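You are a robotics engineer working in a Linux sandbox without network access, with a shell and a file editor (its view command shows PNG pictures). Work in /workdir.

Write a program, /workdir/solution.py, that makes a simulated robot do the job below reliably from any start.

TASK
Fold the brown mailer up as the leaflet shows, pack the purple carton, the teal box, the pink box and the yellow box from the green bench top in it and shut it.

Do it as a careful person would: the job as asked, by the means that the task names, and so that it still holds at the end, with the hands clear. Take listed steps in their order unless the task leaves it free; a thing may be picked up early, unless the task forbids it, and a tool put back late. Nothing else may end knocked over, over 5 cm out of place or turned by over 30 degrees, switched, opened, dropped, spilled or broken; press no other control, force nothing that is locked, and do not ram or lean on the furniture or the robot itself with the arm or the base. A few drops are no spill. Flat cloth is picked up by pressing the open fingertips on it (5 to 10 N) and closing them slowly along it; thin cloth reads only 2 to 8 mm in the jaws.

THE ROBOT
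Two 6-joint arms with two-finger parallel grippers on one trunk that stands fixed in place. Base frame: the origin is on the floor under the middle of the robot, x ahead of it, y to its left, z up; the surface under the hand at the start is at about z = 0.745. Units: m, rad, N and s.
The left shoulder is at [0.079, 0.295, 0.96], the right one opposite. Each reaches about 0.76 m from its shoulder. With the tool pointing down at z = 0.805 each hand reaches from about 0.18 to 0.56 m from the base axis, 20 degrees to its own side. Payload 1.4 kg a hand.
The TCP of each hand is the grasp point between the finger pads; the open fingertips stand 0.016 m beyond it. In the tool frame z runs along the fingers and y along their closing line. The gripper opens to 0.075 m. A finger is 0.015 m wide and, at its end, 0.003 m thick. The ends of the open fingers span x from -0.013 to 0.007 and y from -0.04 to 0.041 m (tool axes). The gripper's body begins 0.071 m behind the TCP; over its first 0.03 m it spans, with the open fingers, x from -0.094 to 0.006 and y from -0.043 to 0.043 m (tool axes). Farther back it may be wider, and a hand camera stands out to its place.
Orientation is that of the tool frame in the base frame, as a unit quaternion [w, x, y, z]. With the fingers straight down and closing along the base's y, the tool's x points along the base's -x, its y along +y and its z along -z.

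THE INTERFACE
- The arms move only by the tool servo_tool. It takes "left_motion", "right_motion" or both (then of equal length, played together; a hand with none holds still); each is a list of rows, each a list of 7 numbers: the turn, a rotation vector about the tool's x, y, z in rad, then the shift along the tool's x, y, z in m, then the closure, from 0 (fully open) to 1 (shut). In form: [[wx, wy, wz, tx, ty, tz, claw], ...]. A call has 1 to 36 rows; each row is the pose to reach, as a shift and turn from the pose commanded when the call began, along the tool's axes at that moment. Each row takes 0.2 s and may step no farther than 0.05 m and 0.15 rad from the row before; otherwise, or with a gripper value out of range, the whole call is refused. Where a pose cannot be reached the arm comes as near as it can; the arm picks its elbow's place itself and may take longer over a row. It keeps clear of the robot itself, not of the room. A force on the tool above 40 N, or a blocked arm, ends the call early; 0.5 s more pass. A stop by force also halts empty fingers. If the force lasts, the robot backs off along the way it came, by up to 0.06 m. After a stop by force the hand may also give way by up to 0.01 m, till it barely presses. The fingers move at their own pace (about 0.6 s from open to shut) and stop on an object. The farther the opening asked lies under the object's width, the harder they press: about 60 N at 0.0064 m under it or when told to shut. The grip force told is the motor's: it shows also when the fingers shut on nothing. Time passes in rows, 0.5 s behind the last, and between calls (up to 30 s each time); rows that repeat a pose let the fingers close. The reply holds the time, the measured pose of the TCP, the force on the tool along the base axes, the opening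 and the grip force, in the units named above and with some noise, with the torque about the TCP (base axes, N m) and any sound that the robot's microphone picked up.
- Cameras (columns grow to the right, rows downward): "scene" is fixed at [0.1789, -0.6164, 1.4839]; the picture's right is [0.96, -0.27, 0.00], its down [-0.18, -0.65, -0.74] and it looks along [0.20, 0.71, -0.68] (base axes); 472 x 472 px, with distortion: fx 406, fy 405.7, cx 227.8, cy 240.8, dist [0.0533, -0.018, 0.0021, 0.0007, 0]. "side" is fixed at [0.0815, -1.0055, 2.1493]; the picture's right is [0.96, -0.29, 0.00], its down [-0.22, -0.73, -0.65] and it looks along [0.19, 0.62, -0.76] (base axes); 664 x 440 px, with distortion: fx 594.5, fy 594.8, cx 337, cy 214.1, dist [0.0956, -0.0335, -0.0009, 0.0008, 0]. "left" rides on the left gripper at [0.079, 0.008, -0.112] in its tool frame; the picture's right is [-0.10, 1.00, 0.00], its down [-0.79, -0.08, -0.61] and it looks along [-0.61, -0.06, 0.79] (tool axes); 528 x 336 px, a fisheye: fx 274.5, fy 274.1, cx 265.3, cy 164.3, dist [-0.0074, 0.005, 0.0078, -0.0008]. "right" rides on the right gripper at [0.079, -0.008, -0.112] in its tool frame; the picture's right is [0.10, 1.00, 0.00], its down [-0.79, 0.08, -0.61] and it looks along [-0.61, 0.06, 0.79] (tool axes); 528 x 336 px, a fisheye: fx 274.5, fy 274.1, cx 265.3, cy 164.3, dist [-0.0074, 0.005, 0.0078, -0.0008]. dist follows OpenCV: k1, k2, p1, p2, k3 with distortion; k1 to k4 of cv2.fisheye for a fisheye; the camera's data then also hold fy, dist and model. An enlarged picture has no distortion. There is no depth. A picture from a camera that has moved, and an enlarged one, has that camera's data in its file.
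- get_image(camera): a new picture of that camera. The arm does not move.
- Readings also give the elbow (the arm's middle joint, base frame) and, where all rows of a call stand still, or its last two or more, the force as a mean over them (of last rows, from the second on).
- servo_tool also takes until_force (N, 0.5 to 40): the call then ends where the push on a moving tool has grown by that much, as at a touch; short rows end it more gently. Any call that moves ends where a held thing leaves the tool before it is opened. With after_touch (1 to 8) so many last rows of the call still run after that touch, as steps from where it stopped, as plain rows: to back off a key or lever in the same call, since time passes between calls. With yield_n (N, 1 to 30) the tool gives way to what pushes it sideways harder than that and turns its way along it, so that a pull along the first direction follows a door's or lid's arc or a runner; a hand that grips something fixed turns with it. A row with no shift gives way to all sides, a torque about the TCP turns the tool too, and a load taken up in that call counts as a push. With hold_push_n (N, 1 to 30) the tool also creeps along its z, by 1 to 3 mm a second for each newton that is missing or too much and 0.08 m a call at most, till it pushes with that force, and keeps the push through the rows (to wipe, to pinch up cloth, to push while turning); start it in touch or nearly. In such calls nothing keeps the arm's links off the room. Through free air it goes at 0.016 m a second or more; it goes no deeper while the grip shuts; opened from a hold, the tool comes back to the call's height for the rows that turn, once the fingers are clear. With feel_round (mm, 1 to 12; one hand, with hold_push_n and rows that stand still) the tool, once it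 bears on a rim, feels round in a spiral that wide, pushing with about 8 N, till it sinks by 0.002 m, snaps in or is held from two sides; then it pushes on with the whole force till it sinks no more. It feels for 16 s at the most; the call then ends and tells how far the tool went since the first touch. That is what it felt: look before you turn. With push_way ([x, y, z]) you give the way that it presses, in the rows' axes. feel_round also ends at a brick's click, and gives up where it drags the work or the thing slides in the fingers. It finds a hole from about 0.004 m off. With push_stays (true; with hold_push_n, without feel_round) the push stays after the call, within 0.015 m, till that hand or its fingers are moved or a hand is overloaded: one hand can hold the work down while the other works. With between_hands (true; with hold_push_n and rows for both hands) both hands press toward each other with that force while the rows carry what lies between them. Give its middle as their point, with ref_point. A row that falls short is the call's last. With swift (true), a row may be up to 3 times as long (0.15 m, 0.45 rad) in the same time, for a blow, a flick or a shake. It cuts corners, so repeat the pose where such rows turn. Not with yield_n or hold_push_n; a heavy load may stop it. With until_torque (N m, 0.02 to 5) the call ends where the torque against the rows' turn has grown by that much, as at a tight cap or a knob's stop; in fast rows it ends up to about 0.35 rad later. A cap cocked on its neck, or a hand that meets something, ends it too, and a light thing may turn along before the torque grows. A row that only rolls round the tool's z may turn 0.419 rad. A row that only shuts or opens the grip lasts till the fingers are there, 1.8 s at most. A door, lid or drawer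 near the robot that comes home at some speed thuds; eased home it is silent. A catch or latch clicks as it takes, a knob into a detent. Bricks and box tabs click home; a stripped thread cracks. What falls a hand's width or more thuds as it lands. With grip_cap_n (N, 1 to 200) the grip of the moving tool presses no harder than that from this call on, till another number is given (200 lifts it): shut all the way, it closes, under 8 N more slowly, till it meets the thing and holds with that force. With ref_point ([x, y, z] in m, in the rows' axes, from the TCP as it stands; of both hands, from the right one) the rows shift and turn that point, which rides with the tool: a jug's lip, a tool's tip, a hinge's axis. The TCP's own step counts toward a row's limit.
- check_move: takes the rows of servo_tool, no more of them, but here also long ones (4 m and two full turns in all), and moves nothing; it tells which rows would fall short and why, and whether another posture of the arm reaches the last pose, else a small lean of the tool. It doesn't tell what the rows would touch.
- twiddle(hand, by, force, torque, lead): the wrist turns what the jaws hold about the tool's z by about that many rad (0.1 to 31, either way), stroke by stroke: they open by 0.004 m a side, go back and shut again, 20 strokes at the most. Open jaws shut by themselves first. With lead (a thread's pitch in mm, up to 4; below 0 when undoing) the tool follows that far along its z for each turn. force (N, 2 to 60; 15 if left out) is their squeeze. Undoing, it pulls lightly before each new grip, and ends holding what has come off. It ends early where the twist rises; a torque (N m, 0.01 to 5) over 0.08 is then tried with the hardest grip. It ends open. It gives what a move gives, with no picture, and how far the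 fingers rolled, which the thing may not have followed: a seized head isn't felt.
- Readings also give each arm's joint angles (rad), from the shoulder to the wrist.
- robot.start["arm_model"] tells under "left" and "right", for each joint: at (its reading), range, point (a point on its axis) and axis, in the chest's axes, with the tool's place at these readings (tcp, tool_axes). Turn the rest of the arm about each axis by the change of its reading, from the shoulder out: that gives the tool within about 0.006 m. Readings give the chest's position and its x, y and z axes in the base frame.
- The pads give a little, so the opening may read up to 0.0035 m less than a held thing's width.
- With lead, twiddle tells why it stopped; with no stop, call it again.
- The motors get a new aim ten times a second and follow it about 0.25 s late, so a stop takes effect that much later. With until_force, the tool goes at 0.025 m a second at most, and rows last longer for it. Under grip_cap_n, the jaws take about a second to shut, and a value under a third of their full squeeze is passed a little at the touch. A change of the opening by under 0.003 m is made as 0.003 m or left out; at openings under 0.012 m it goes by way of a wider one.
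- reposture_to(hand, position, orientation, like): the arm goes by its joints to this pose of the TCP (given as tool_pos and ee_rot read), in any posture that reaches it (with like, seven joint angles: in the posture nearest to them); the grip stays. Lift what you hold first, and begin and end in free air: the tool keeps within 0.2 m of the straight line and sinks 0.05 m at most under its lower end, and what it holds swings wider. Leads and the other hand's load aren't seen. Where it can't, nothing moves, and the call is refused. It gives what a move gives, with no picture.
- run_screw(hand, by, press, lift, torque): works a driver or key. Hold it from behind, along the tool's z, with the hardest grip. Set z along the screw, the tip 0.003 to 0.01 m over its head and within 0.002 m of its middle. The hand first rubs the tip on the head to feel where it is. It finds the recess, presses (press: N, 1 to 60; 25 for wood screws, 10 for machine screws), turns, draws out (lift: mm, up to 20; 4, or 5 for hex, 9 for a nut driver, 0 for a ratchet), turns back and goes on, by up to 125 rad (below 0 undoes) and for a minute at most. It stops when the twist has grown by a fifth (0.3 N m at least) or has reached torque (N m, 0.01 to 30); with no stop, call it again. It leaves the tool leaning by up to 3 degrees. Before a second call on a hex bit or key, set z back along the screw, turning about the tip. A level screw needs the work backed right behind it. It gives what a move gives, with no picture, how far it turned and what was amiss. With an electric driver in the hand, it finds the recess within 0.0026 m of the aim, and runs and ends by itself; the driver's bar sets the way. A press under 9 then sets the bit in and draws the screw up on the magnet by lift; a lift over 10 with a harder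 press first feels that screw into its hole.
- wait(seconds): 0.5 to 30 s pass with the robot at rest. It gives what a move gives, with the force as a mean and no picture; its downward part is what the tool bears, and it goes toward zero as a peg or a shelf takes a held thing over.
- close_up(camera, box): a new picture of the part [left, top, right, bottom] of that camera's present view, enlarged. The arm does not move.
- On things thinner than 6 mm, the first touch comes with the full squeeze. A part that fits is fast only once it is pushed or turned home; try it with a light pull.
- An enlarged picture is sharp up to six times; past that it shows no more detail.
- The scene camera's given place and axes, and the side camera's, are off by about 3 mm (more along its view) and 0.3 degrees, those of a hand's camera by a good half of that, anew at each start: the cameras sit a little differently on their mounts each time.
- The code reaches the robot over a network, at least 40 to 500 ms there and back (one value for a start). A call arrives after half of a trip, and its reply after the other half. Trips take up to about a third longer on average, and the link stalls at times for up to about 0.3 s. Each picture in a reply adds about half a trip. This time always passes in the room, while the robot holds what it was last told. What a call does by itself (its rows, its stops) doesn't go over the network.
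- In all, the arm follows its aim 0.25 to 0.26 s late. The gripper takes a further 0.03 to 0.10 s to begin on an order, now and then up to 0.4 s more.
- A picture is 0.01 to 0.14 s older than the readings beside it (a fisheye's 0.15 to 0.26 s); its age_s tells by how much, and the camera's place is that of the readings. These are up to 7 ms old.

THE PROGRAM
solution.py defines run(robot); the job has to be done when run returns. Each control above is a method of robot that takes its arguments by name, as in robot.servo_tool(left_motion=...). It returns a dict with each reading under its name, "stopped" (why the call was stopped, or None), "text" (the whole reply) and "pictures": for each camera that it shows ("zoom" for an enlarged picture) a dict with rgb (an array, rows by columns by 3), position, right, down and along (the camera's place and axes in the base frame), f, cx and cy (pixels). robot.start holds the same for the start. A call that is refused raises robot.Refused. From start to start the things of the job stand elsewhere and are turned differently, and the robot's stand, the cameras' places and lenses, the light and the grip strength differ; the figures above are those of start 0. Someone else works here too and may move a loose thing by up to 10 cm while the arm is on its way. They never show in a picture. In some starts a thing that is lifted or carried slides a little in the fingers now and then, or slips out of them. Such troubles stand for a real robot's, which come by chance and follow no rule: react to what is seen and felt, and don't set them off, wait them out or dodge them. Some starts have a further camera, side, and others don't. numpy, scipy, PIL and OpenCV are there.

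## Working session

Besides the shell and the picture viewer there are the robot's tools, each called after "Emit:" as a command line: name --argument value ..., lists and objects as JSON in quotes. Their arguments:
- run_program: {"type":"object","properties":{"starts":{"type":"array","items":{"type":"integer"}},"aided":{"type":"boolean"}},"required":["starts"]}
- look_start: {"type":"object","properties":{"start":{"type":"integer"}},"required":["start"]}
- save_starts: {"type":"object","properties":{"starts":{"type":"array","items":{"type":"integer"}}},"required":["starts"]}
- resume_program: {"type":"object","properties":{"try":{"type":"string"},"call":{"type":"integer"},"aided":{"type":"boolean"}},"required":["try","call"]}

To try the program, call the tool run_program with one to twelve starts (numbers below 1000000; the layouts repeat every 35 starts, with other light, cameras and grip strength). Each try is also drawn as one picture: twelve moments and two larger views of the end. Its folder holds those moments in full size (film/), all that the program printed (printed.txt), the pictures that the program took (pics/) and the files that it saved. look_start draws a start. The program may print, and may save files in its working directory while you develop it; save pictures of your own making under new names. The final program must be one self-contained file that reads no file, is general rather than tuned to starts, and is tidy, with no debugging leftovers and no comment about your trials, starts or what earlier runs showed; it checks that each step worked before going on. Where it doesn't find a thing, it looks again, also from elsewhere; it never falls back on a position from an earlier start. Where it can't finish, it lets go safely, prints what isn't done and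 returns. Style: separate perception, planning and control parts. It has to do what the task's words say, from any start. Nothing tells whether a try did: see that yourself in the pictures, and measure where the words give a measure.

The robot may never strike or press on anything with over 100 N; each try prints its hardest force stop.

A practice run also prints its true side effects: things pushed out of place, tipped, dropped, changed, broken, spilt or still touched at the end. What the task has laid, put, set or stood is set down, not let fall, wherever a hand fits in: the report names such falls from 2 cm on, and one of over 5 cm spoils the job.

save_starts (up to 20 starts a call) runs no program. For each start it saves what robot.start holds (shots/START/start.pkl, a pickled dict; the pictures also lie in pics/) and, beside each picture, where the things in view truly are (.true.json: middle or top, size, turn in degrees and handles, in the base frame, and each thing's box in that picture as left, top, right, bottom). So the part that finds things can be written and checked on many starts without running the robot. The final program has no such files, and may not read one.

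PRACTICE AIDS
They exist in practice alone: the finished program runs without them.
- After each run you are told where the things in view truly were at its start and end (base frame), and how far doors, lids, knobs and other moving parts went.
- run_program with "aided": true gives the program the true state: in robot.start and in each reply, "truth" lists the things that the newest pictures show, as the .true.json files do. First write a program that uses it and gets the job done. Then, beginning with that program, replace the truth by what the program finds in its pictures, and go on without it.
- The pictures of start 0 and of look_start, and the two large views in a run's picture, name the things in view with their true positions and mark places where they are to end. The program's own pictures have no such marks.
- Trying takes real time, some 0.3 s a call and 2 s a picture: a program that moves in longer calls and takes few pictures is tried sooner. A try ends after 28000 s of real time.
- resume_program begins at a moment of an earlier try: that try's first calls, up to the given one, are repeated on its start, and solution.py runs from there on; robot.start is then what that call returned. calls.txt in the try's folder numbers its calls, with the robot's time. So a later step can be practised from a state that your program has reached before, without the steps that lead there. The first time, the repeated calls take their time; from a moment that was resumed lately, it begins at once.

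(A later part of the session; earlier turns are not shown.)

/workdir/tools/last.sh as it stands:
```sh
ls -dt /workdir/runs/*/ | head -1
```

```bash
cd /workdir; ls; ls dev tools runs | head -80; wc -l dev/*.py; cat solution.py
```

```text
dev
pics
runs
shots
solution.py
start0
tools
v
dev:
__pycache__
arm.py
base.py
c13.pkl
c24.pkl
cal13.pkl
cal13b.pkl
model.py
rig.py

runs:
003_start3
004_start3
005_start13
006_start21
007_start13
008_start13
009_start13
010_start13
011_start24
012_start24
013_start24
014_start24
015_start24
016_start24
017_start24
018_start13
019_start13
020_start13
021_start13
022_start13
023_start13
024_start13

tools:
cal.py
cal2.py
cal3.py
cal4.py
dry.py
geo.py
last.sh
mont.py
rect.py
show.sh
stiff.py
tops.py
  117 dev/arm.py
  113 dev/base.py
   76 dev/model.py
   91 dev/rig.py
  397 total
import sys; sys.path.insert(0,'/workdir/dev')
from rig import *
RESUME=None
def run(robot):
    b=start(robot,13,RESUME);rng=np.random.default_rng(2)
    park={'left':b.T([-280,-20,170],w=0),'right':b.T([280,-20,170],w=0)}
    b.go(**park,quiet=True)
    def rand(h,sg,c=None):
        while True:
            a=rng.uniform(0,2*np.pi);l=rng.uniform(0,50 if c is not None else 40)
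            R=rot(np.radians(l)*np.array([np.cos(a),np.sin(a),0]))@rot([0,0,-sg*rng.uniform(-1.2,2.4)])@DOWN
            p=np.array([rng.uniform(.3,.44),sg*rng.uniform(.03,.1),rng.uniform(.84,.88)]) if c is None else c+[rng.uniform(-.12,.12),0,rng.uniform(-.1,.08)]
            q,e=b.kin[h].ik(pose(R,p),b.q(h),60)
            if e<1e-4 and (np.minimum(q-b.kin[h].rng[:,0],b.kin[h].rng[:,1]-q)>.15).all(): return R,p
    data=[];t0=time.time()
    for i in range(40):
        hs,sg=(('left',1),('right',-1))[i%2];hm=H[1-i%2]
        R,p=rand(hs,sg);ws=float(rng.choice([0,75]))
        try: b.go(**{hs:Wp(pose(R,p),ws)},v=.25,w=.74,quiet=True,hold=1)
        except Abort: continue
        if hasattr(robot,'check_move'):
          for k in range(16):
            R,p=rand(hm,-sg,b.M(hs)[:3,3]);far=p+[0,-sg*.28,0];g=float(rng.choice([0,1]))
            P=[pose(R,far+(p-far)*k/35) for k in range(36)];Ci=inv(b.C[hm])
            try: r=robot.check_move(**{hm+'_motion':[[*rvec((Ci@T)[:3,:3]).tolist(),*(Ci@T)[:3,3].tolist(),g] for T in P]});data.append((hs,b.q(hs),ws,hm,b.q(hm),b.last[hm+'_grip_width'],P,g,r['text']))
            except robot.Refused as e: pass
        b.go(**{hs:Wp(park[hs].T,float(rng.choice([0,75])))},v=.25,w=.74,quiet=True)
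        pickle.dump(data,open('probe.pkl','wb'))
        if time.time()-t0>450: break
```

```bash
cd /workdir; cat dev/base.py dev/rig.py
```

```text
import numpy as np, cv2, json, pickle, time
from scipy.spatial.transform import Rotation as Ro
np.set_printoptions(precision=4,suppress=True,linewidth=160)
def unit(v):
    v=np.asarray(v,float); return v/np.linalg.norm(v)
def rot(v): return Ro.from_rotvec(v).as_matrix()
def rvec(R): return Ro.from_matrix(R).as_rotvec()
def pose(R=np.eye(3),p=(0,0,0)):
    T=np.eye(4);T[:3,:3]=R;T[:3,3]=p;return T
def inv(T): return pose(T[:3,:3].T,-T[:3,:3].T@T[:3,3])
def tf(T,P): return np.asarray(P,float)@T[:3,:3].T+T[:3,3]
def flat(x,y,yaw,z=0.745): return pose(rot([0,0,yaw]),[x,y,z])
def frame(z,x):
    z=unit(z);x=np.asarray(x,float);x=unit(x-z*(x@z));return np.c_[x,np.cross(z,x),z]
def read_pose(r,h):
    w=r[h+'_ee_rot'];return pose(Ro.from_quat([*w[1:],w[0]]).as_matrix(),r[h+'_tool_pos'])
def interp(A,B,s):
    return pose(A[:3,:3]@rot(s*rvec(A[:3,:3].T@B[:3,:3])),A[:3,3]*(1-s)+B[:3,3]*s)
J=[0,1,3,4,5,6]
class Kin:
    def __init__(s,m,chest=(0,0,0.96)):
        s.P=np.array(m['point'])[J]+chest;s.A=np.array([unit(a) for a in np.array(m['axis'])[J]])
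        s.q0=np.array(m['at'])[J];s.rng=np.array(m['range'])[J]
        u,_,v=np.linalg.svd(np.array(m['tool_axes']).T)
        s.T0=pose(u@v,np.array(m['tcp'])+chest)
    def chain(s,q):
        T=np.eye(4);P=[];A=[]
        for i in range(6):
            P.append(T[:3,:3]@s.P[i]+T[:3,3]);A.append(T[:3,:3]@s.A[i])
            R=cv2.Rodrigues(s.A[i]*(q[i]-s.q0[i]))[0];T=T@pose(R,s.P[i]-R@s.P[i])
        return T@s.T0,np.array(P),np.array(A)
    def fk(s,q): return s.chain(q)[0]
    def jac(s,q):
        T,P,A=s.chain(q);return T,np.r_[np.cross(A,T[:3,3]-P).T,A.T]
    def ik(s,T,q,n=40):
        q=np.array(q,float);W=np.array([1,1,1,.2,.2,.2])
        for _ in range(n):
            F,Jm=s.jac(q);e=np.r_[T[:3,3]-F[:3,3],cv2.Rodrigues(T[:3,:3]@F[:3,:3].T)[0].ravel()]*W
            if np.linalg.norm(e)<2e-5:break
            Jm=Jm*W[:,None];d=np.linalg.solve(Jm.T@Jm+1e-4*np.eye(6),Jm.T@e)
            q=np.clip(q+d*min(1,.4/np.abs(d).max()),s.rng[:,0],s.rng[:,1])
        return q,np.linalg.norm(e)
class Cam:
    def __init__(s,p):
        s.rgb=p.get('rgb');s.f=p['f'];s.fy=p.get('fy',s.f);s.cx=p['cx'];s.cy=p['cy']
        s.dist=np.array(p.get('dist',[0]*5),float);s.model=p.get('model','radial')
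        u,_,v=np.linalg.svd(np.c_[p['right'],p['down'],p['along']]);s.T=pose(u@v,p['position'])
    def proj(s,P,T=None):
        c=tf(inv(s.T if T is None else T),P);c=np.atleast_2d(c);k=s.dist
        if s.model=='fisheye':
            r=np.hypot(c[:,0],c[:,1])+1e-12;t=np.arctan2(r,c[:,2]);t2=t*t
            d=t*(1+t2*(k[0]+t2*(k[1]+t2*(k[2]+t2*k[3]))))/r;x,y=c[:,0]*d,c[:,1]*d
        else:
            z=np.maximum(c[:,2],1e-3);a,b=c[:,0]/z,c[:,1]/z;r2=np.minimum(a*a+b*b,2);g=1+r2*(k[0]+r2*(k[1]+r2*k[4]))
            x=a*g+2*k[2]*a*b+k[3]*(r2+2*a*a);y=b*g+k[2]*(r2+2*b*b)+2*k[3]*a*b
        return np.c_[s.f*x+s.cx,s.fy*y+s.cy]
def load_cam(f):
    p=json.load(open(f.replace('.png','.json')));p['rgb']=cv2.imread(f)[:,:,::-1].copy();return Cam(p)
H=('left','right')
class Bot:
    def __init__(s,robot,state=None):
        s.r=robot;s.last=robot.start
        s.model=pickle.load(open('/workdir/shots/0/start.pkl','rb'))['arm_model']
        s.kin={h:Kin(s.model[h]) for h in H}
        s.C={h:read_pose(s.last,h) for h in H};s.g={h:(1.0 if s.last[h+'_grip_width']<0.02 else 0.0) for h in H}
        s.n=0
    def M(s,h): return read_pose(s.last,h)
    def q(s,h): return np.array(s.last[h+'_joint angles'])[J]
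    def rows(s,paths,v,w):
        n=max(len(p) for p in paths.values());out={h:[] for h in paths};cur={h:(s.C[h],s.g[h]) for h in paths}
        for i in range(n):
            nxt={}
            for h,p in paths.items():
                e=p[min(i,len(p)-1)];nxt[h]=e if isinstance(e,tuple) else (e,cur[h][1])
            k=1
            for h in paths:
                D=inv(cur[h][0])@nxt[h][0];k=max(k,int(np.ceil(max(np.linalg.norm(D[:3,3])/(v*.2),np.linalg.norm(rvec(D[:3,:3]))/(w*.2))-1e-9)))
            for j in range(1,k+1):
                for h in paths: out[h].append((interp(cur[h][0],nxt[h][0],j/k),nxt[h][1]))
            cur=nxt
        return out
    def go(s,v=0.2,w=0.7,tag='',**kw):
        paths={h:kw.pop(h) for h in H if h in kw}
        paths={h:(p if isinstance(p,list) else [p]) for h,p in paths.items()}
        R=s.rows(paths,v,w);n=len(next(iter(R.values())))
        for a in range(0,n,36):
            args={}
            for h in R:
                Ci=inv(s.C[h]);args[h+'_motion']=[[*rvec((Ci@T)[:3,:3]).tolist(),*(Ci@T)[:3,3].tolist(),float(g)] for T,g in R[h][a:a+36]]
            r=s.r.servo_tool(**args,**kw);s.last=r;s.n+=1
            for h in R:
                s.C[h],s.g[h]=R[h][min(a+36,n)-1]
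            if r['stopped']:
                for h in R: s.C[h]=s.M(h)
                break
        s.log(tag,list(R))
        return r
    def log(s,tag,hs=H):
        r=s.last
        for h in hs:
            M=s.M(h);print(f"#{s.n} t={r['t']} {tag} {h} M={M[:3,3]*1000} C-M={np.round((s.C[h]-M)[:3,3]*1000,1)} dR={np.round(np.degrees(rvec(s.C[h][:3,:3]@M[:3,:3].T)),1)} F={r[h+'_wrist_force']} w={r[h+'_grip_width']} q={np.round(s.q(h),2)}",r['stopped'] or '',[ (k,v) for k,v in r.items() if 'sound' in k or 'click' in k] or '')
    def pic(s,c):
        r=s.r.get_image(camera=c);s.n+=1;s.truth=r.get('truth');return Cam(r['pictures'][c])
    def zoom(s,c,P,rad,cam=None):
        cam=cam or s.cams[c];u=cam.proj(np.array([P]))[0];d=np.linalg.norm(cam.T[:3,3]-P);k=cam.f*rad/d
        hh,ww=cam.rgb.shape[:2];k=min(k,hh/2-1);u=np.clip(u,k,[ww-k,hh-k])
        r=s.r.close_up(camera=c,box=[int(u[0]-k),int(u[1]-k),int(u[0]+k),int(u[1]+k)]);s.n+=1;s.truth=r.get('truth');return Cam(r['pictures']['zoom'])
def start_cams(n):
    st=pickle.load(open(f'/workdir/shots/{n}/start.pkl','rb'));return {c:Cam(p) for c,p in st['pictures'].items()}
def angles(truth):
    return {t['name'].replace('brown mailer ',''):t['now'] for t in truth if 'now' in t}
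def mailer(truth):
    t=[t for t in truth if t['name']=='brown mailer'][0];return t['centre'],t['yaw'],t['tilt']
from arm import *
KP=np.array([80,80,80,10,10,10.])
class Abort(Exception): pass
class Wp:
    """fingertip pose, opening (mm), force (base axes) exerted at tool point `at` (mm from the tip centre), extra torque"""
    def __init__(s,T,w=None,F=(0,0,0),at=(0,0,0),M=(0,0,0)):
        s.T=T;s.w=w;F=np.asarray(F,float);s.wr=np.r_[F,np.cross(T[:3,:3]@(TIP+np.array(at)/1000),F)+M]
class Rig2(Rig):
    def __init__(s,robot,cal,state=None):
        super().__init__(robot,cal,state);s.wr={h:np.zeros(6) for h in H};s.bias={h:np.zeros(6) for h in H};s.W=None;s.truth=robot.start.get('truth')
        if state: s.wr,s.W,s.bias=state['wr'],state['W'],state['bias']
        s.t0=time.time()
    def save(s):
        s.states[s.n]=pickle.loads(pickle.dumps({k:getattr(s,k) for k in ('C','g','qd','way','n','wr','W','bias')}));pickle.dump(s.states,open('states.pkl','wb'))
    def track(s):
        if s.truth and any(x['name']=='brown mailer' for x in s.truth):
            c,y,_=mailer(s.truth);s.W=flat(c[0],c[1],np.radians(y))
    def ang(s): return {k.replace('right ','R').replace('left ','L').replace(' wall','').replace(' ','_'):v for k,v in angles(s.truth or []).items()}
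    def D(s,v): return s.W[:3,:3]@np.asarray(v,float)
    def force(s,h):
        q=s.q(h);qc=s.kin[h].ik(s.C[h],q)[0];way=s.way[h];tau=KP*(qc-q-way*np.where(way>0,FRIC_P,FRIC_N));Jm=s.kin[h].jac(q)[1]
        w=1/(KP*FRIC_P);return np.linalg.lstsq(Jm[:3].T*w[:,None],tau*w,rcond=None)[0]
    def go(s,v=0.15,w=0.7,tag='',hold=0,quiet=False,df=6,**kw):
        paths={h:kw.pop(h) for h in H if h in kw};paths={h:(p if isinstance(p,list) else [p]) for h,p in paths.items()}
        cur={h:(s.aim(h),s.wr[h],s.g[h]) for h in paths};R={h:[] for h in paths}
        for i in range(max(len(p) for p in paths.values())):
            nxt={}
            for h,p in paths.items():
                e=p[min(i,len(p)-1)];e=e if isinstance(e,Wp) else Wp(e);nxt[h]=(e.T,e.wr,cur[h][2] if e.w is None else G(e.w))
            k=1
            for h in paths:
                d=inv(cur[h][0])@nxt[h][0];k=max(k,int(np.ceil(max(np.linalg.norm(d[:3,3])/(v*.2),np.linalg.norm(rvec(d[:3,:3]))/(w*.2),np.linalg.norm((cur[h][1]-nxt[h][1])[:3])/df)-1e-6)))
            for h in paths: R[h]+=[(interp(cur[h][0],nxt[h][0],j/k),cur[h][1]+(nxt[h][1]-cur[h][1])*j/k,nxt[h][2]) for j in range(1,k+1)]
            cur=nxt
        out={}
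        for h in R:
            q=s.qd[h];way=s.way[h].copy();out[h]=[];ref=q.copy()
            for T,wr,g in R[h]:
                qn,e=s.solve(h,T,q)
                if e>2e-3: s.say('!! reach',tag,h,round(e,4),np.round(qn,2));raise Abort
                d=qn-ref;mv=np.abs(d)>.0015;way[mv]=np.sign(d[mv]);ref[mv]=qn[mv];q=qn
                qc=q+way*(np.where(way>0,FRIC_P,FRIC_N)+s.cal[h][9])+s.kin[h].jac(q)[1].T@wr/KP+s.bias[h]
                if (qc<s.kin[h].rng[:,0]).any() or (qc>s.kin[h].rng[:,1]).any(): s.say('!! limit',tag,h,np.round(qc,2));raise Abort
                out[h].append((s.kin[h].fk(qc),g,q,way.copy(),wr))
            out[h]+=[out[h][-1]]*hold
        o2={h:[] for h in out};cur=dict(s.C)
        for i in range(len(next(iter(out.values())))):
            Dl=[inv(cur[h])@out[h][i][0] for h in out];k=int(max(max(np.linalg.norm(d[:3,3])/.049,np.linalg.norm(rvec(d[:3,:3]))/.148) for d in Dl))+1
            for h in out: o2[h]+=[(interp(cur[h],out[h][i][0],j/k),*out[h][i][1:]) for j in range(1,k+1)];cur[h]=out[h][i][0]
        n=len(next(iter(o2.values())))
        for a in range(0,n,36):
            args={}
            for h in o2:
                Ci=inv(s.C[h]);args[h+'_motion']=[[*rvec((Ci@e[0])[:3,:3]).tolist(),*(Ci@e[0])[:3,3].tolist(),float(e[1])] for e in o2[h][a:a+36]]
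            r=s.r.servo_tool(**args,**kw);s.last=r;s.n+=1;s.truth=r.get('truth')
            for h in o2: s.C[h],s.g[h],s.qd[h],s.way[h],s.wr[h]=o2[h][min(a+36,n)-1]
            if r['stopped'] or 'out of reach' in r['text']:
                for h in o2: s.C[h]=s.M(h);s.qd[h]=s.q(h);s.wr[h]=np.zeros(6)
                s.log(tag,list(o2));s.say(r['stopped'])
                if 'until_force' not in kw and 'left the tool' not in (r['stopped'] or ''): raise Abort
                return r
        s.save()
        if not quiet: s.log(tag,list(o2))
        return r
    def log(s,tag,hs=H):
        r=s.last;Wi=inv(s.W);s.save();f=lambda v,d=0:'('+' '.join(f'{x:.{d}f}' for x in v)+')';L=[]
        for h in hs:
            T=Wi@s.tip(h);A=Wi@s.aim(h)
            L.append(f"{h[0]}{f(T[:3,3]*1000)} e{f((T-A)[:3,3]*1000)} r{f(np.degrees(rvec(T[:3,:3]@A[:3,:3].T)))} F{f(Wi[:3,:3]@s.force(h),1)} w{r[h+'_grip_width']*1000:.1f}")
        b=brief(r['truth']) if r.get('truth') else '';same=b==getattr(s,'lastb',None);s.lastb=b
        s.say(f"#{s.n} {tag}",*L,'' if same else '| '+b,*[l for l in r['text'].split('\n') if not l.startswith(('t:','left_','right_','left joints','right joints','chest','stops so far')) and l not in (r['stopped'] or '')])
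    def see(s,P=(0,0,20),rad=200,c='scene'):
        cam=s.zoom(c,tf(s.W,np.array(P)/1000),rad/1000);s.save();return cam
    def F(s,p,z,x,w,toward,**k):
        """waypoint that puts the pad of the finger lying on the side `toward` at p"""
        T=s.P(p,z,x);sg=np.sign(T[:3,1]@s.D(toward));F=s.D(k.pop('F',(0,0,0)))
        return Wp(off(T,y=-sg*w/2),k.pop('grip',w),F=F,at=(0,sg*w/2,0),**k)
    def T(s,p,z=(0,0,-1),x=(0,-1,0),w=None,F=(0,0,0)): return Wp(s.P(p,z,x),w,F=s.D(F))
def start(robot,n,resume=None):
    b=Rig2(robot,pickle.load(open(f'/workdir/dev/c{n}.pkl','rb')),load_state(*resume) if resume else None);b.cams=start_cams(n)
    if b.W is None:
        t=json.load(open(f'/workdir/shots/{n}/pics/000_scene.true.json'))['things'];c,y,_=mailer(t);b.W=flat(c[0],c[1],np.radians(y))
    return b
def guarded(f):
    def run(robot):
        try: f(robot)
        except Abort: pass
    return run
def lean(a,d): 
    """tool z that points down and by a degrees toward the horizontal direction d"""
    return np.array([d[0]*sd(a),d[1]*sd(a),-cd(a)])
```

```bash
cd /workdir; cat dev/model.py dev/arm.py; cat tools/dry.py tools/show.sh
```

```text
from base import *
HALF=0.0014
def _mir(p): return [(-x,y) for x,y in p[::-1]]
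_ear=[(95,62.4),(146,62.4),(150,66.4),(150,109.3),(125.3,123.2),(95,125.6)]
RIGHT={
 'front_ear':('front',[(x,-y) for x,y in _ear[::-1]],95),
 'back_ear':('back',_ear,95),
 'outer':('base',[(98.2,-59),(104,-60.4),(166.2,-60.4),(166.2,60.4),(104,60.4),(98.2,59)],98.2),
 'top':('outer',[(166.2,-56.3),(173.2,-56.1),(173.2,56.1),(166.2,56.3)],166.2),
 'inner':('top',[(173.2,-56.1),(239.5,-53.4),(239.5,-43),(242.4,-41),(242.4,-21.5),(239.5,-19.5),(239.5,19.5),(242.4,21.5),(242.4,41),(239.5,43),(239.5,53.4),(173.2,56.1)],173.2),
 'wing':('lid',[(87.4,130),(96,131),(107,135.5),(117,142.5),(127,152),(137,164),(146.2,178.5),(146.2,215),(87.4,235.5)],87.4)}
PANELS={
 'base':(None,[(-98.2,-59),(98.2,-59),(98.2,59),(-98.2,59)],None),
 'front':('base',[(-95,-127),(-11,-127),(-9.5,-121.5),(-5.5,-117.5),(0,-116),(5.5,-117.5),(9.5,-121.5),(11,-127),(95,-127),(95,-59),(-95,-59)],((0,-59),(-1,0))),
 'back':('base',[(-95,59),(95,59),(95,127),(-95,127)],((0,59),(1,0))),
 'lid':('back',[(-87.4,127),(87.4,127),(87.4,242),(-87.4,242)],((0,127),(1,0))),
 'tuck':('lid',[(-82.6,242),(82.6,242),(82.6,283),(81,291),(76.5,298),(70,302.3),(62,304),(-62,304),(-70,302.3),(-76.5,298),(-81,291),(-82.6,283)],((0,242),(1,0)))}
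for n,(par,poly,x) in RIGHT.items():
    for s,side in((1,'R'),(-1,'L')):
        PANELS[n+side]=(par+side if par in RIGHT else par,poly if s>0 else _mir(poly),((s*x,0),(0,-s)))
def panel_frames(ang):
    F={}
    for n,(par,poly,hinge) in PANELS.items():
        if par is None: F[n]=pose(p=[0,0,HALF]);continue
        p=np.array([*hinge[0],0])/1000;R=cv2.Rodrigues(np.array([*hinge[1],0.])*np.radians(ang.get(n,0)))[0]
        F[n]=F[par]@pose(R,p-R@p)
    return F
def outline(step=5):
    out={}
    polys={n:np.array(v[1],np.float32) for n,v in PANELS.items()}
    for n,poly in polys.items():
        P=[];N=[]
        for a,b in zip(poly,np.roll(poly,-1,0)):
            L=np.linalg.norm(b-a);k=int(round(L/step));d=(b-a)/L;nr=np.array([d[1],-d[0]])
            if L<4: continue
            for i in range(k):
                p=a+(b-a)*(i+.5)/k
                if any(cv2.pointPolygonTest(o,tuple(map(float,p+nr*.7)),False)>0 for m,o in polys.items() if m!=n): continue
                P.append([*p,0]);N.append([*nr,0])
        if P: out[n]=(np.array(P)/1000,np.array(N))
    return out
OUT=outline()
def chroma(rgb):
    f=rgb.astype(np.float32);return (f[...,0]-f[...,1])/(f[...,0]+f[...,1]+20)
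def sample(img,uv):
    return cv2.remap(img,uv[...,0].astype(np.float32),uv[...,1].astype(np.float32),cv2.INTER_LINEAR,borderMode=cv2.BORDER_CONSTANT,borderValue=float('nan'))
def fit_flat(cam,W,T=None,ranges=(40,30,20,12,8,5,4,3)):
    """camera pose against the flat blank at W"""
    T=cam.T.copy() if T is None else T.copy();ch=cv2.GaussianBlur(chroma(cam.rgb),(0,0),.8)
    P=tf(W,np.vstack([v[0] for v in OUT.values()])+[0,0,HALF]);N=np.vstack([v[1] for v in OUT.values()])@W[:3,:3].T
    for r in ranges:
        Q=P+np.outer(np.where(((T[:3,3]-P)*N).sum(1)>0,-1,1),[0,0,HALF])
        u=cam.proj(Q,T);t=cam.proj(Q+np.cross([0,0,1],N)*1e-3,T)-u;n=np.c_[t[:,1],-t[:,0]];n/=np.linalg.norm(n,axis=1)[:,None]
        n*=np.sign((n*(cam.proj(Q+N*1e-3,T)-u)).sum(1))[:,None]
        s=np.arange(-r-3,r+3.1,.5);v=sample(ch,u[:,None]+n[:,None]*s[None,:,None])
        g=v[:,:-6]-v[:,6:];g=np.nan_to_num(g)
        g[(v[:,:-6]<0.02)|(v[:,6:]>-0.03)]=0
        sc=s[3:-3];j=np.argmax(g*(1-.3*np.abs(sc)/r),1);gm=g[np.arange(len(j)),j];ok=gm>.08
        wgt=np.clip(g-gm[:,None]*.5,0,None)*(np.abs(sc[None]-sc[j][:,None])<3);d=(wgt*sc).sum(1)/(wgt.sum(1)+1e-9)
        Jm=[]
        for k in range(6):
            e=np.zeros(6);e[k]=1e-4;Jm.append(((cam.proj(Q,T@pose(rot(e[3:]),e[:3]))-u)*n).sum(1)/1e-4)
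        Jm=np.array(Jm).T[ok];d=d[ok];x=np.zeros(6)
        for it in range(6):
            res=d-Jm@x;w=1/(1+(res/(r*.25 if it else r))**2)
            pr=np.diag([1/.01**2]*3+[1/.05**2]*3)*(r*r if r>8 else .1)
            x=np.linalg.solve(Jm.T@(Jm*w[:,None])+pr,Jm.T@(w*d))
        T=T@pose(rot(x[3:]),x[:3])
    return T,int(ok.sum()),float(np.median(np.abs(res)))
def draw(cam,W,ang={},T=None,scale=1,img=None,col=(0,0,255)):
    im=cv2.resize(cam.rgb[:,:,::-1],None,fx=scale,fy=scale,interpolation=cv2.INTER_CUBIC) if img is None else img
    F=panel_frames(ang)
    for n,(P,N) in OUT.items():
        for u in cam.proj(tf(W@F[n],P),T):
            if np.abs(u).max()<5000: cv2.circle(im,tuple(int(v) for v in (u+.5)*scale),1,col,-1)
    return im
from model import *
from scipy.optimize import least_squares
FRIC_P=np.array([8,23,15,22,18,20])*1e-3
FRIC_N=np.array([6,29,20,27,20,20])*1e-3
TIP=np.array([-0.001,0,0.016])
QMID=np.array([.5,.5,1.6,.8,1.57,0])
def grav(T,P,A):
    pts=[(P[1]+P[2])/2,(P[2]+P[3])/2,P[4],tf(T,[-.044,0,-.1])];tau=np.zeros(6)
    for p,mm,f in zip(pts,[1.4,1.0,.7,.9],[1,2,3,5]):
        d=p-P[:f+1];tau[:f+1]+=-9.81*mm*(A[:f+1,0]*d[:,1]-A[:f+1,1]*d[:,0])
    return tau
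# calibration vector: offsets 6, sag 3, play 1, base 6, mount 6
PRIOR=np.r_[.02,.03,.03,.08,.03,.04, .05,.08,.1, .003, .01,.01,.006,.005,.005,.01, .002,.002,.003,.003,.003,.003]
def true_pose(kin,p,q,way=0):
    g=grav(*kin.chain(q));d=p[:6]-p[9]*np.asarray(way,float);d[1:4]+=p[6:9]*(g[1:4]-[8,5,.8])*.01
    return pose(rot(p[13:16]),p[10:13]+[.3,0,.8]-rot(p[13:16])@[.3,0,.8])@kin.fk(q+d)
def calibrate(kin,data):
    def f(x,show=False):
        out=[]
        for q,way,Tt in data:
            P=true_pose(kin,x,q,way)@pose(rot(x[19:22]),x[16:19]);out.append(np.r_[(P-Tt)[:3,3]*1000,rvec(P[:3,:3]@Tt[:3,:3].T)*200]/.5)
        return np.array(out)*.5 if show else np.r_[np.ravel(out),x/PRIOR]
    x=least_squares(f,np.zeros(22)).x
    return x,f(x,True)
class Rig(Bot):
    def __init__(s,robot,cal,state=None):
        super().__init__(robot);s.cal=cal;s.way={h:np.zeros(6) for h in H};s.out=open('log.txt','w')
        s.qd={h:s.q(h) for h in H};s.states={}
        if state: s.C,s.g,s.qd,s.way,s.n=[state[k] for k in ('C','g','qd','way','n')]
        s.qc={h:s.kin[h].ik(s.C[h],s.q(h))[0] for h in H}
    def say(s,*a): print(*a,file=s.out,flush=True)
    def true(s,h,q=None): return true_pose(s.kin[h],s.cal[h],s.q(h) if q is None else q,s.way[h])
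    def tip(s,h): return s.true(h)@pose(p=TIP)
    def aim(s,h): return true_pose(s.kin[h],s.cal[h],s.qd[h])@pose(p=TIP)
    def solve(s,h,T,q):
        T=T@pose(p=-TIP);k=s.kin[h]
        for _ in range(3):
            q,e=k.ik(T@inv(true_pose(k,s.cal[h],q))@k.fk(q),q)
        return q,e
    def move(s,v=0.15,w=0.6,tag='',ff=1.0,hold=0,**kw):
        """fingertip paths in true coordinates"""
        paths={h:kw.pop(h) for h in H if h in kw};paths={h:(p if isinstance(p,list) else [p]) for h,p in paths.items()}
        C=s.C;s.C={h:s.aim(h) for h in H};R=s.rows(paths,v,w);s.C=C
        out={};qs={}
        for h in R:
            q=s.qd[h];way=s.way[h].copy();out[h]=[];qs[h]=[];worst=0;ref=q.copy()
            for T,g in R[h]:
                qn,e=s.solve(h,T,q);worst=max(worst,e);d=qn-ref;mv=np.abs(d)>.0015;way[mv]=np.sign(d[mv]);ref[mv]=qn[mv];q=qn
                qc=q+ff*way*(np.where(way>0,FRIC_P,FRIC_N)+s.cal[h][9]);out[h].append((s.kin[h].fk(qc),g));qs[h].append((q,way.copy()))
            out[h]+=[out[h][-1]]*hold;qs[h]+=[qs[h][-1]]*hold
            if worst>1e-3: s.say('!! reach',tag,h,round(worst,4),np.round(q,2))
        o2={h:[] for h in out};q2={h:[] for h in out};cur=dict(s.C)
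        for i in range(len(next(iter(out.values())))):
            D=[inv(cur[h])@out[h][i][0] for h in out];k=int(max(max(np.linalg.norm(d[:3,3])/.049,np.linalg.norm(rvec(d[:3,:3]))/.148) for d in D))+1
            for h in out:
                o2[h]+=[(interp(cur[h],out[h][i][0],j/k),out[h][i][1]) for j in range(1,k+1)];q2[h]+=[qs[h][i]]*k;cur[h]=out[h][i][0]
        out,qs=o2,q2
        n=len(next(iter(out.values())))
        for a in range(0,n,36):
            args={}
            for h in out:
                Ci=inv(s.C[h]);args[h+'_motion']=[[*rvec((Ci@T)[:3,:3]).tolist(),*(Ci@T)[:3,3].tolist(),float(g)] for T,g in out[h][a:a+36]]
            r=s.r.servo_tool(**args,**kw);s.last=r;s.n+=1
            for h in out:
                s.C[h],s.g[h]=out[h][min(a+36,n)-1];s.qd[h],s.way[h]=qs[h][min(a+36,n)-1]
            if r['stopped']:
                for h in out: s.C[h]=s.M(h);s.qd[h]=s.q(h)
                s.say(r['stopped'])
                break
        s.log(tag,list(out));return r
    def save(s):
        s.states[s.n]=pickle.loads(pickle.dumps({k:getattr(s,k) for k in ('C','g','qd','way','n')}));pickle.dump(s.states,open('states.pkl','wb'))
    def log(s,tag,hs=H):
        r=s.last;Wi=inv(s.W);s.save()
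        s.raw=getattr(s,'raw',[]);s.raw+=[(h,s.q(h),s.kin[h].ik(s.C[h],s.q(h))[0],np.r_[r[h+'_wrist_force'],r.get(h+'_wrist_torque',[0,0,0])]) for h in H];pickle.dump(s.raw,open('raw.pkl','wb'))
        for h in hs:
            T=Wi@s.tip(h);A=Wi@s.aim(h)
            s.say(f"#{s.n} t={r['t']} {tag} {h[0]} tip={np.round(T[:3,3]*1000,1)} err={np.round((T-A)[:3,3]*1000,1)} dR={np.round(np.degrees(rvec(T[:3,:3]@A[:3,:3].T)),1)} F={np.round(Wi[:3,:3]@r[h+'_wrist_force'],1)} w={r[h+'_grip_width']}",*[l for l in r['text'].split('\n') if not l.startswith(('t:','left_','right_','left joints','right joints','chest')) and l not in (r['stopped'] or '') and not l.startswith('stops so far')])
        if r.get('truth'): s.say('     ',brief(r['truth']))
    def see(s,tag='',P=(0,0,.02),rad=.2,c='scene'):
        cam=s.zoom(c,tf(s.W,P),rad);s.save()
        if s.truth: s.say(f'  pic {s.n}',tag,mailer(s.truth),{k.replace('right ','R').replace('left ','L').replace(' wall',''):v for k,v in angles(s.truth).items() if abs(v)>.5})
        return cam
    def P(s,p,z=(0,0,-1),x=(0,-1,0)):
        return s.W@pose(frame(z,x),np.array(p)/1000)
def load_state(run,n): return pickle.load(open(f'/workdir/runs/{run}/states.pkl','rb'))[n]
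def sd(a): return np.sin(np.radians(a))
def cd(a): return np.cos(np.radians(a))
DOWN=frame([0,0,-1],[-1,0,0])
def auto_cal(b,n=8):
    views=[(.00,.15,.90,0,0,0),(.10,.14,.84,-.5,-.3,1.4),(-.02,.17,.83,-.6,0,1.5),(.06,.12,.83,0,-.5,.7),(-.03,.13,.85,0,0,-.1),(.08,.18,.88,-.3,-.6,0),(.0,.19,.82,.15,-.1,1.2),(.04,.12,.86,-.7,-.2,.6)]
    data={h:[] for h in H};c=b.W[:3,3];cx=np.clip(c[0],.36,.42);cy=np.clip(c[1],-.05,.08)
    for dx,dy,z,rx,ry,rz in views[:n]:
        T={h:(pose(rot([rx*sg,ry,0])@rot([0,0,-sg*rz])@DOWN,[cx+dx,cy+sg*dy,z]),1) for h,sg in(('left',1),('right',-1))}
        b.move(**T,hold=1,v=.2,w=.7,tag='cal')
        for h in H:
            cam=b.pic(h);Tc,k,res=fit_flat(cam,b.W);Tt=Tc@inv(cam.T)@b.M(h);b.say(h,k,round(res,2))
            if k>60 and res<.5: data[h].append((b.q(h),b.way[h].copy(),Tt))
    cal={}
    for h in H:
        cal[h],o=calibrate(b.kin[h],data[h]);b.say(np.round(cal[h]*1000,1),o.std(0))
    pickle.dump(data,open('caldata.pkl','wb'));pickle.dump(cal,open('cal.pkl','wb'));b.cal=cal;b.save()

def begin(robot,start,W,resume=None):
    b=Rig(robot,pickle.load(open(f'/workdir/dev/c{start}.pkl','rb')),load_state(*resume) if resume else None);b.cams=start_cams(start);b.W=flat(W[0],W[1],np.radians(W[2]));return b
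def off(T,x=0,y=0,z=0): return T@pose(p=np.array([x,y,z])/1000)
def G(w): return 1-w/75
def hz(b,h,box=(150,60,380,290),tag=''):
    r=b.r.close_up(camera=h,box=list(box));b.n+=1;b.truth=r.get('truth');b.save()
    if b.truth: b.say(f'  pic {b.n}',tag,mailer(b.truth),{k.replace('right ','R').replace('left ','L').replace(' wall',''):v for k,v in angles(b.truth).items() if abs(v)>.15})

def brief(t):
    c,y,tl=mailer(t) if any(x['name']=='brown mailer' for x in t) else ('','','')
    return f"{c} {y} {tl} "+' '.join(f"{k.replace('right ','R').replace('left ','L').replace(' wall','').replace(' ','_')}={v}" for k,v in sorted(angles(t).items()) if abs(v)>.5)

def about(T,p,axis,deg):
    R=rot(unit(axis)*np.radians(deg));p=np.asarray(p,float);return pose(R,p-R@p)@T
import sys,os,runpy; sys.path.insert(0,'/workdir/dev')
from arm import *
class Mock:
    class Refused(Exception): pass
    def __init__(s,n,state=None):
        s.start=pickle.load(open(f'/workdir/shots/{n}/start.pkl','rb'));s.kin={h:Kin(s.start['arm_model'][h]) for h in H}
        s.C={h:read_pose(s.start,h) for h in H};s.q={h:np.array(s.start[h+'_joint angles'])[J] for h in H};s.t=0;s.w={h:.075 for h in H};s.pics=s.start['pictures']
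        if state:
            s.C=dict(state['C']);s.q=dict(state['qd']);s.start=s.reply()
    def reply(s):
        r={'stopped':None,'text':'','t':round(s.t,1)}
        for h in H:
            T=s.kin[h].fk(s.q[h]);w=Ro.from_matrix(T[:3,:3]).as_quat()
            r.update({h+'_tool_pos':T[:3,3],h+'_ee_rot':[w[3],*w[:3]],h+'_wrist_force':[0,0,0],h+'_grip_width':s.w[h],h+'_joint angles':np.insert(s.q[h],2,0)})
        return r
    def servo_tool(s,**kw):
        for h in H:
            if h+'_motion' not in kw: continue
            rows=kw[h+'_motion'];assert 1<=len(rows)<=36;C=s.C[h]
            for r in rows:
                T=C@pose(rot(r[:3]),r[3:6]);D=inv(s.C[h])@T;assert np.linalg.norm(D[:3,3])<=.05 and np.linalg.norm(rvec(D[:3,:3]))<=.15
                s.C[h]=T;q,_=s.kin[h].ik(T,s.q[h]);s.q[h]=np.clip(s.q[h],q-FRIC_P,q+FRIC_N);s.w[h]=.075*(1-r[6])
        s.t+=len(rows)*.2+.7
        return s.reply()
    def wait(s,seconds): return s.reply()
    def close_up(s,**k): return {'pictures':{'zoom':s.pics['scene']}}
    def get_image(s,camera): return {'pictures':{camera:s.pics[camera]}}
if __name__=='__main__':
    os.makedirs('/tmp/dry',exist_ok=True);os.chdir('/tmp/dry')
    m=runpy.run_path('/workdir/solution.py')
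    st=load_state(*m['RESUME']) if m.get('RESUME') else None
    m['run'](Mock(int(sys.argv[1]),st))
    L=open('log.txt').read().split('\n');print('\n'.join([l for l in L if '!!' in l or len(sys.argv)>2]+L[-2:]))
cd /workdir; rm -f v/a.png; R=$(sh tools/last.sh); cat $R/log.txt; python3 tools/mont.py v/a.png ${1:-4} ${2:-0.8} $(ls $R/pics/*${3:-zoom}.png | grep -v /000_)
```

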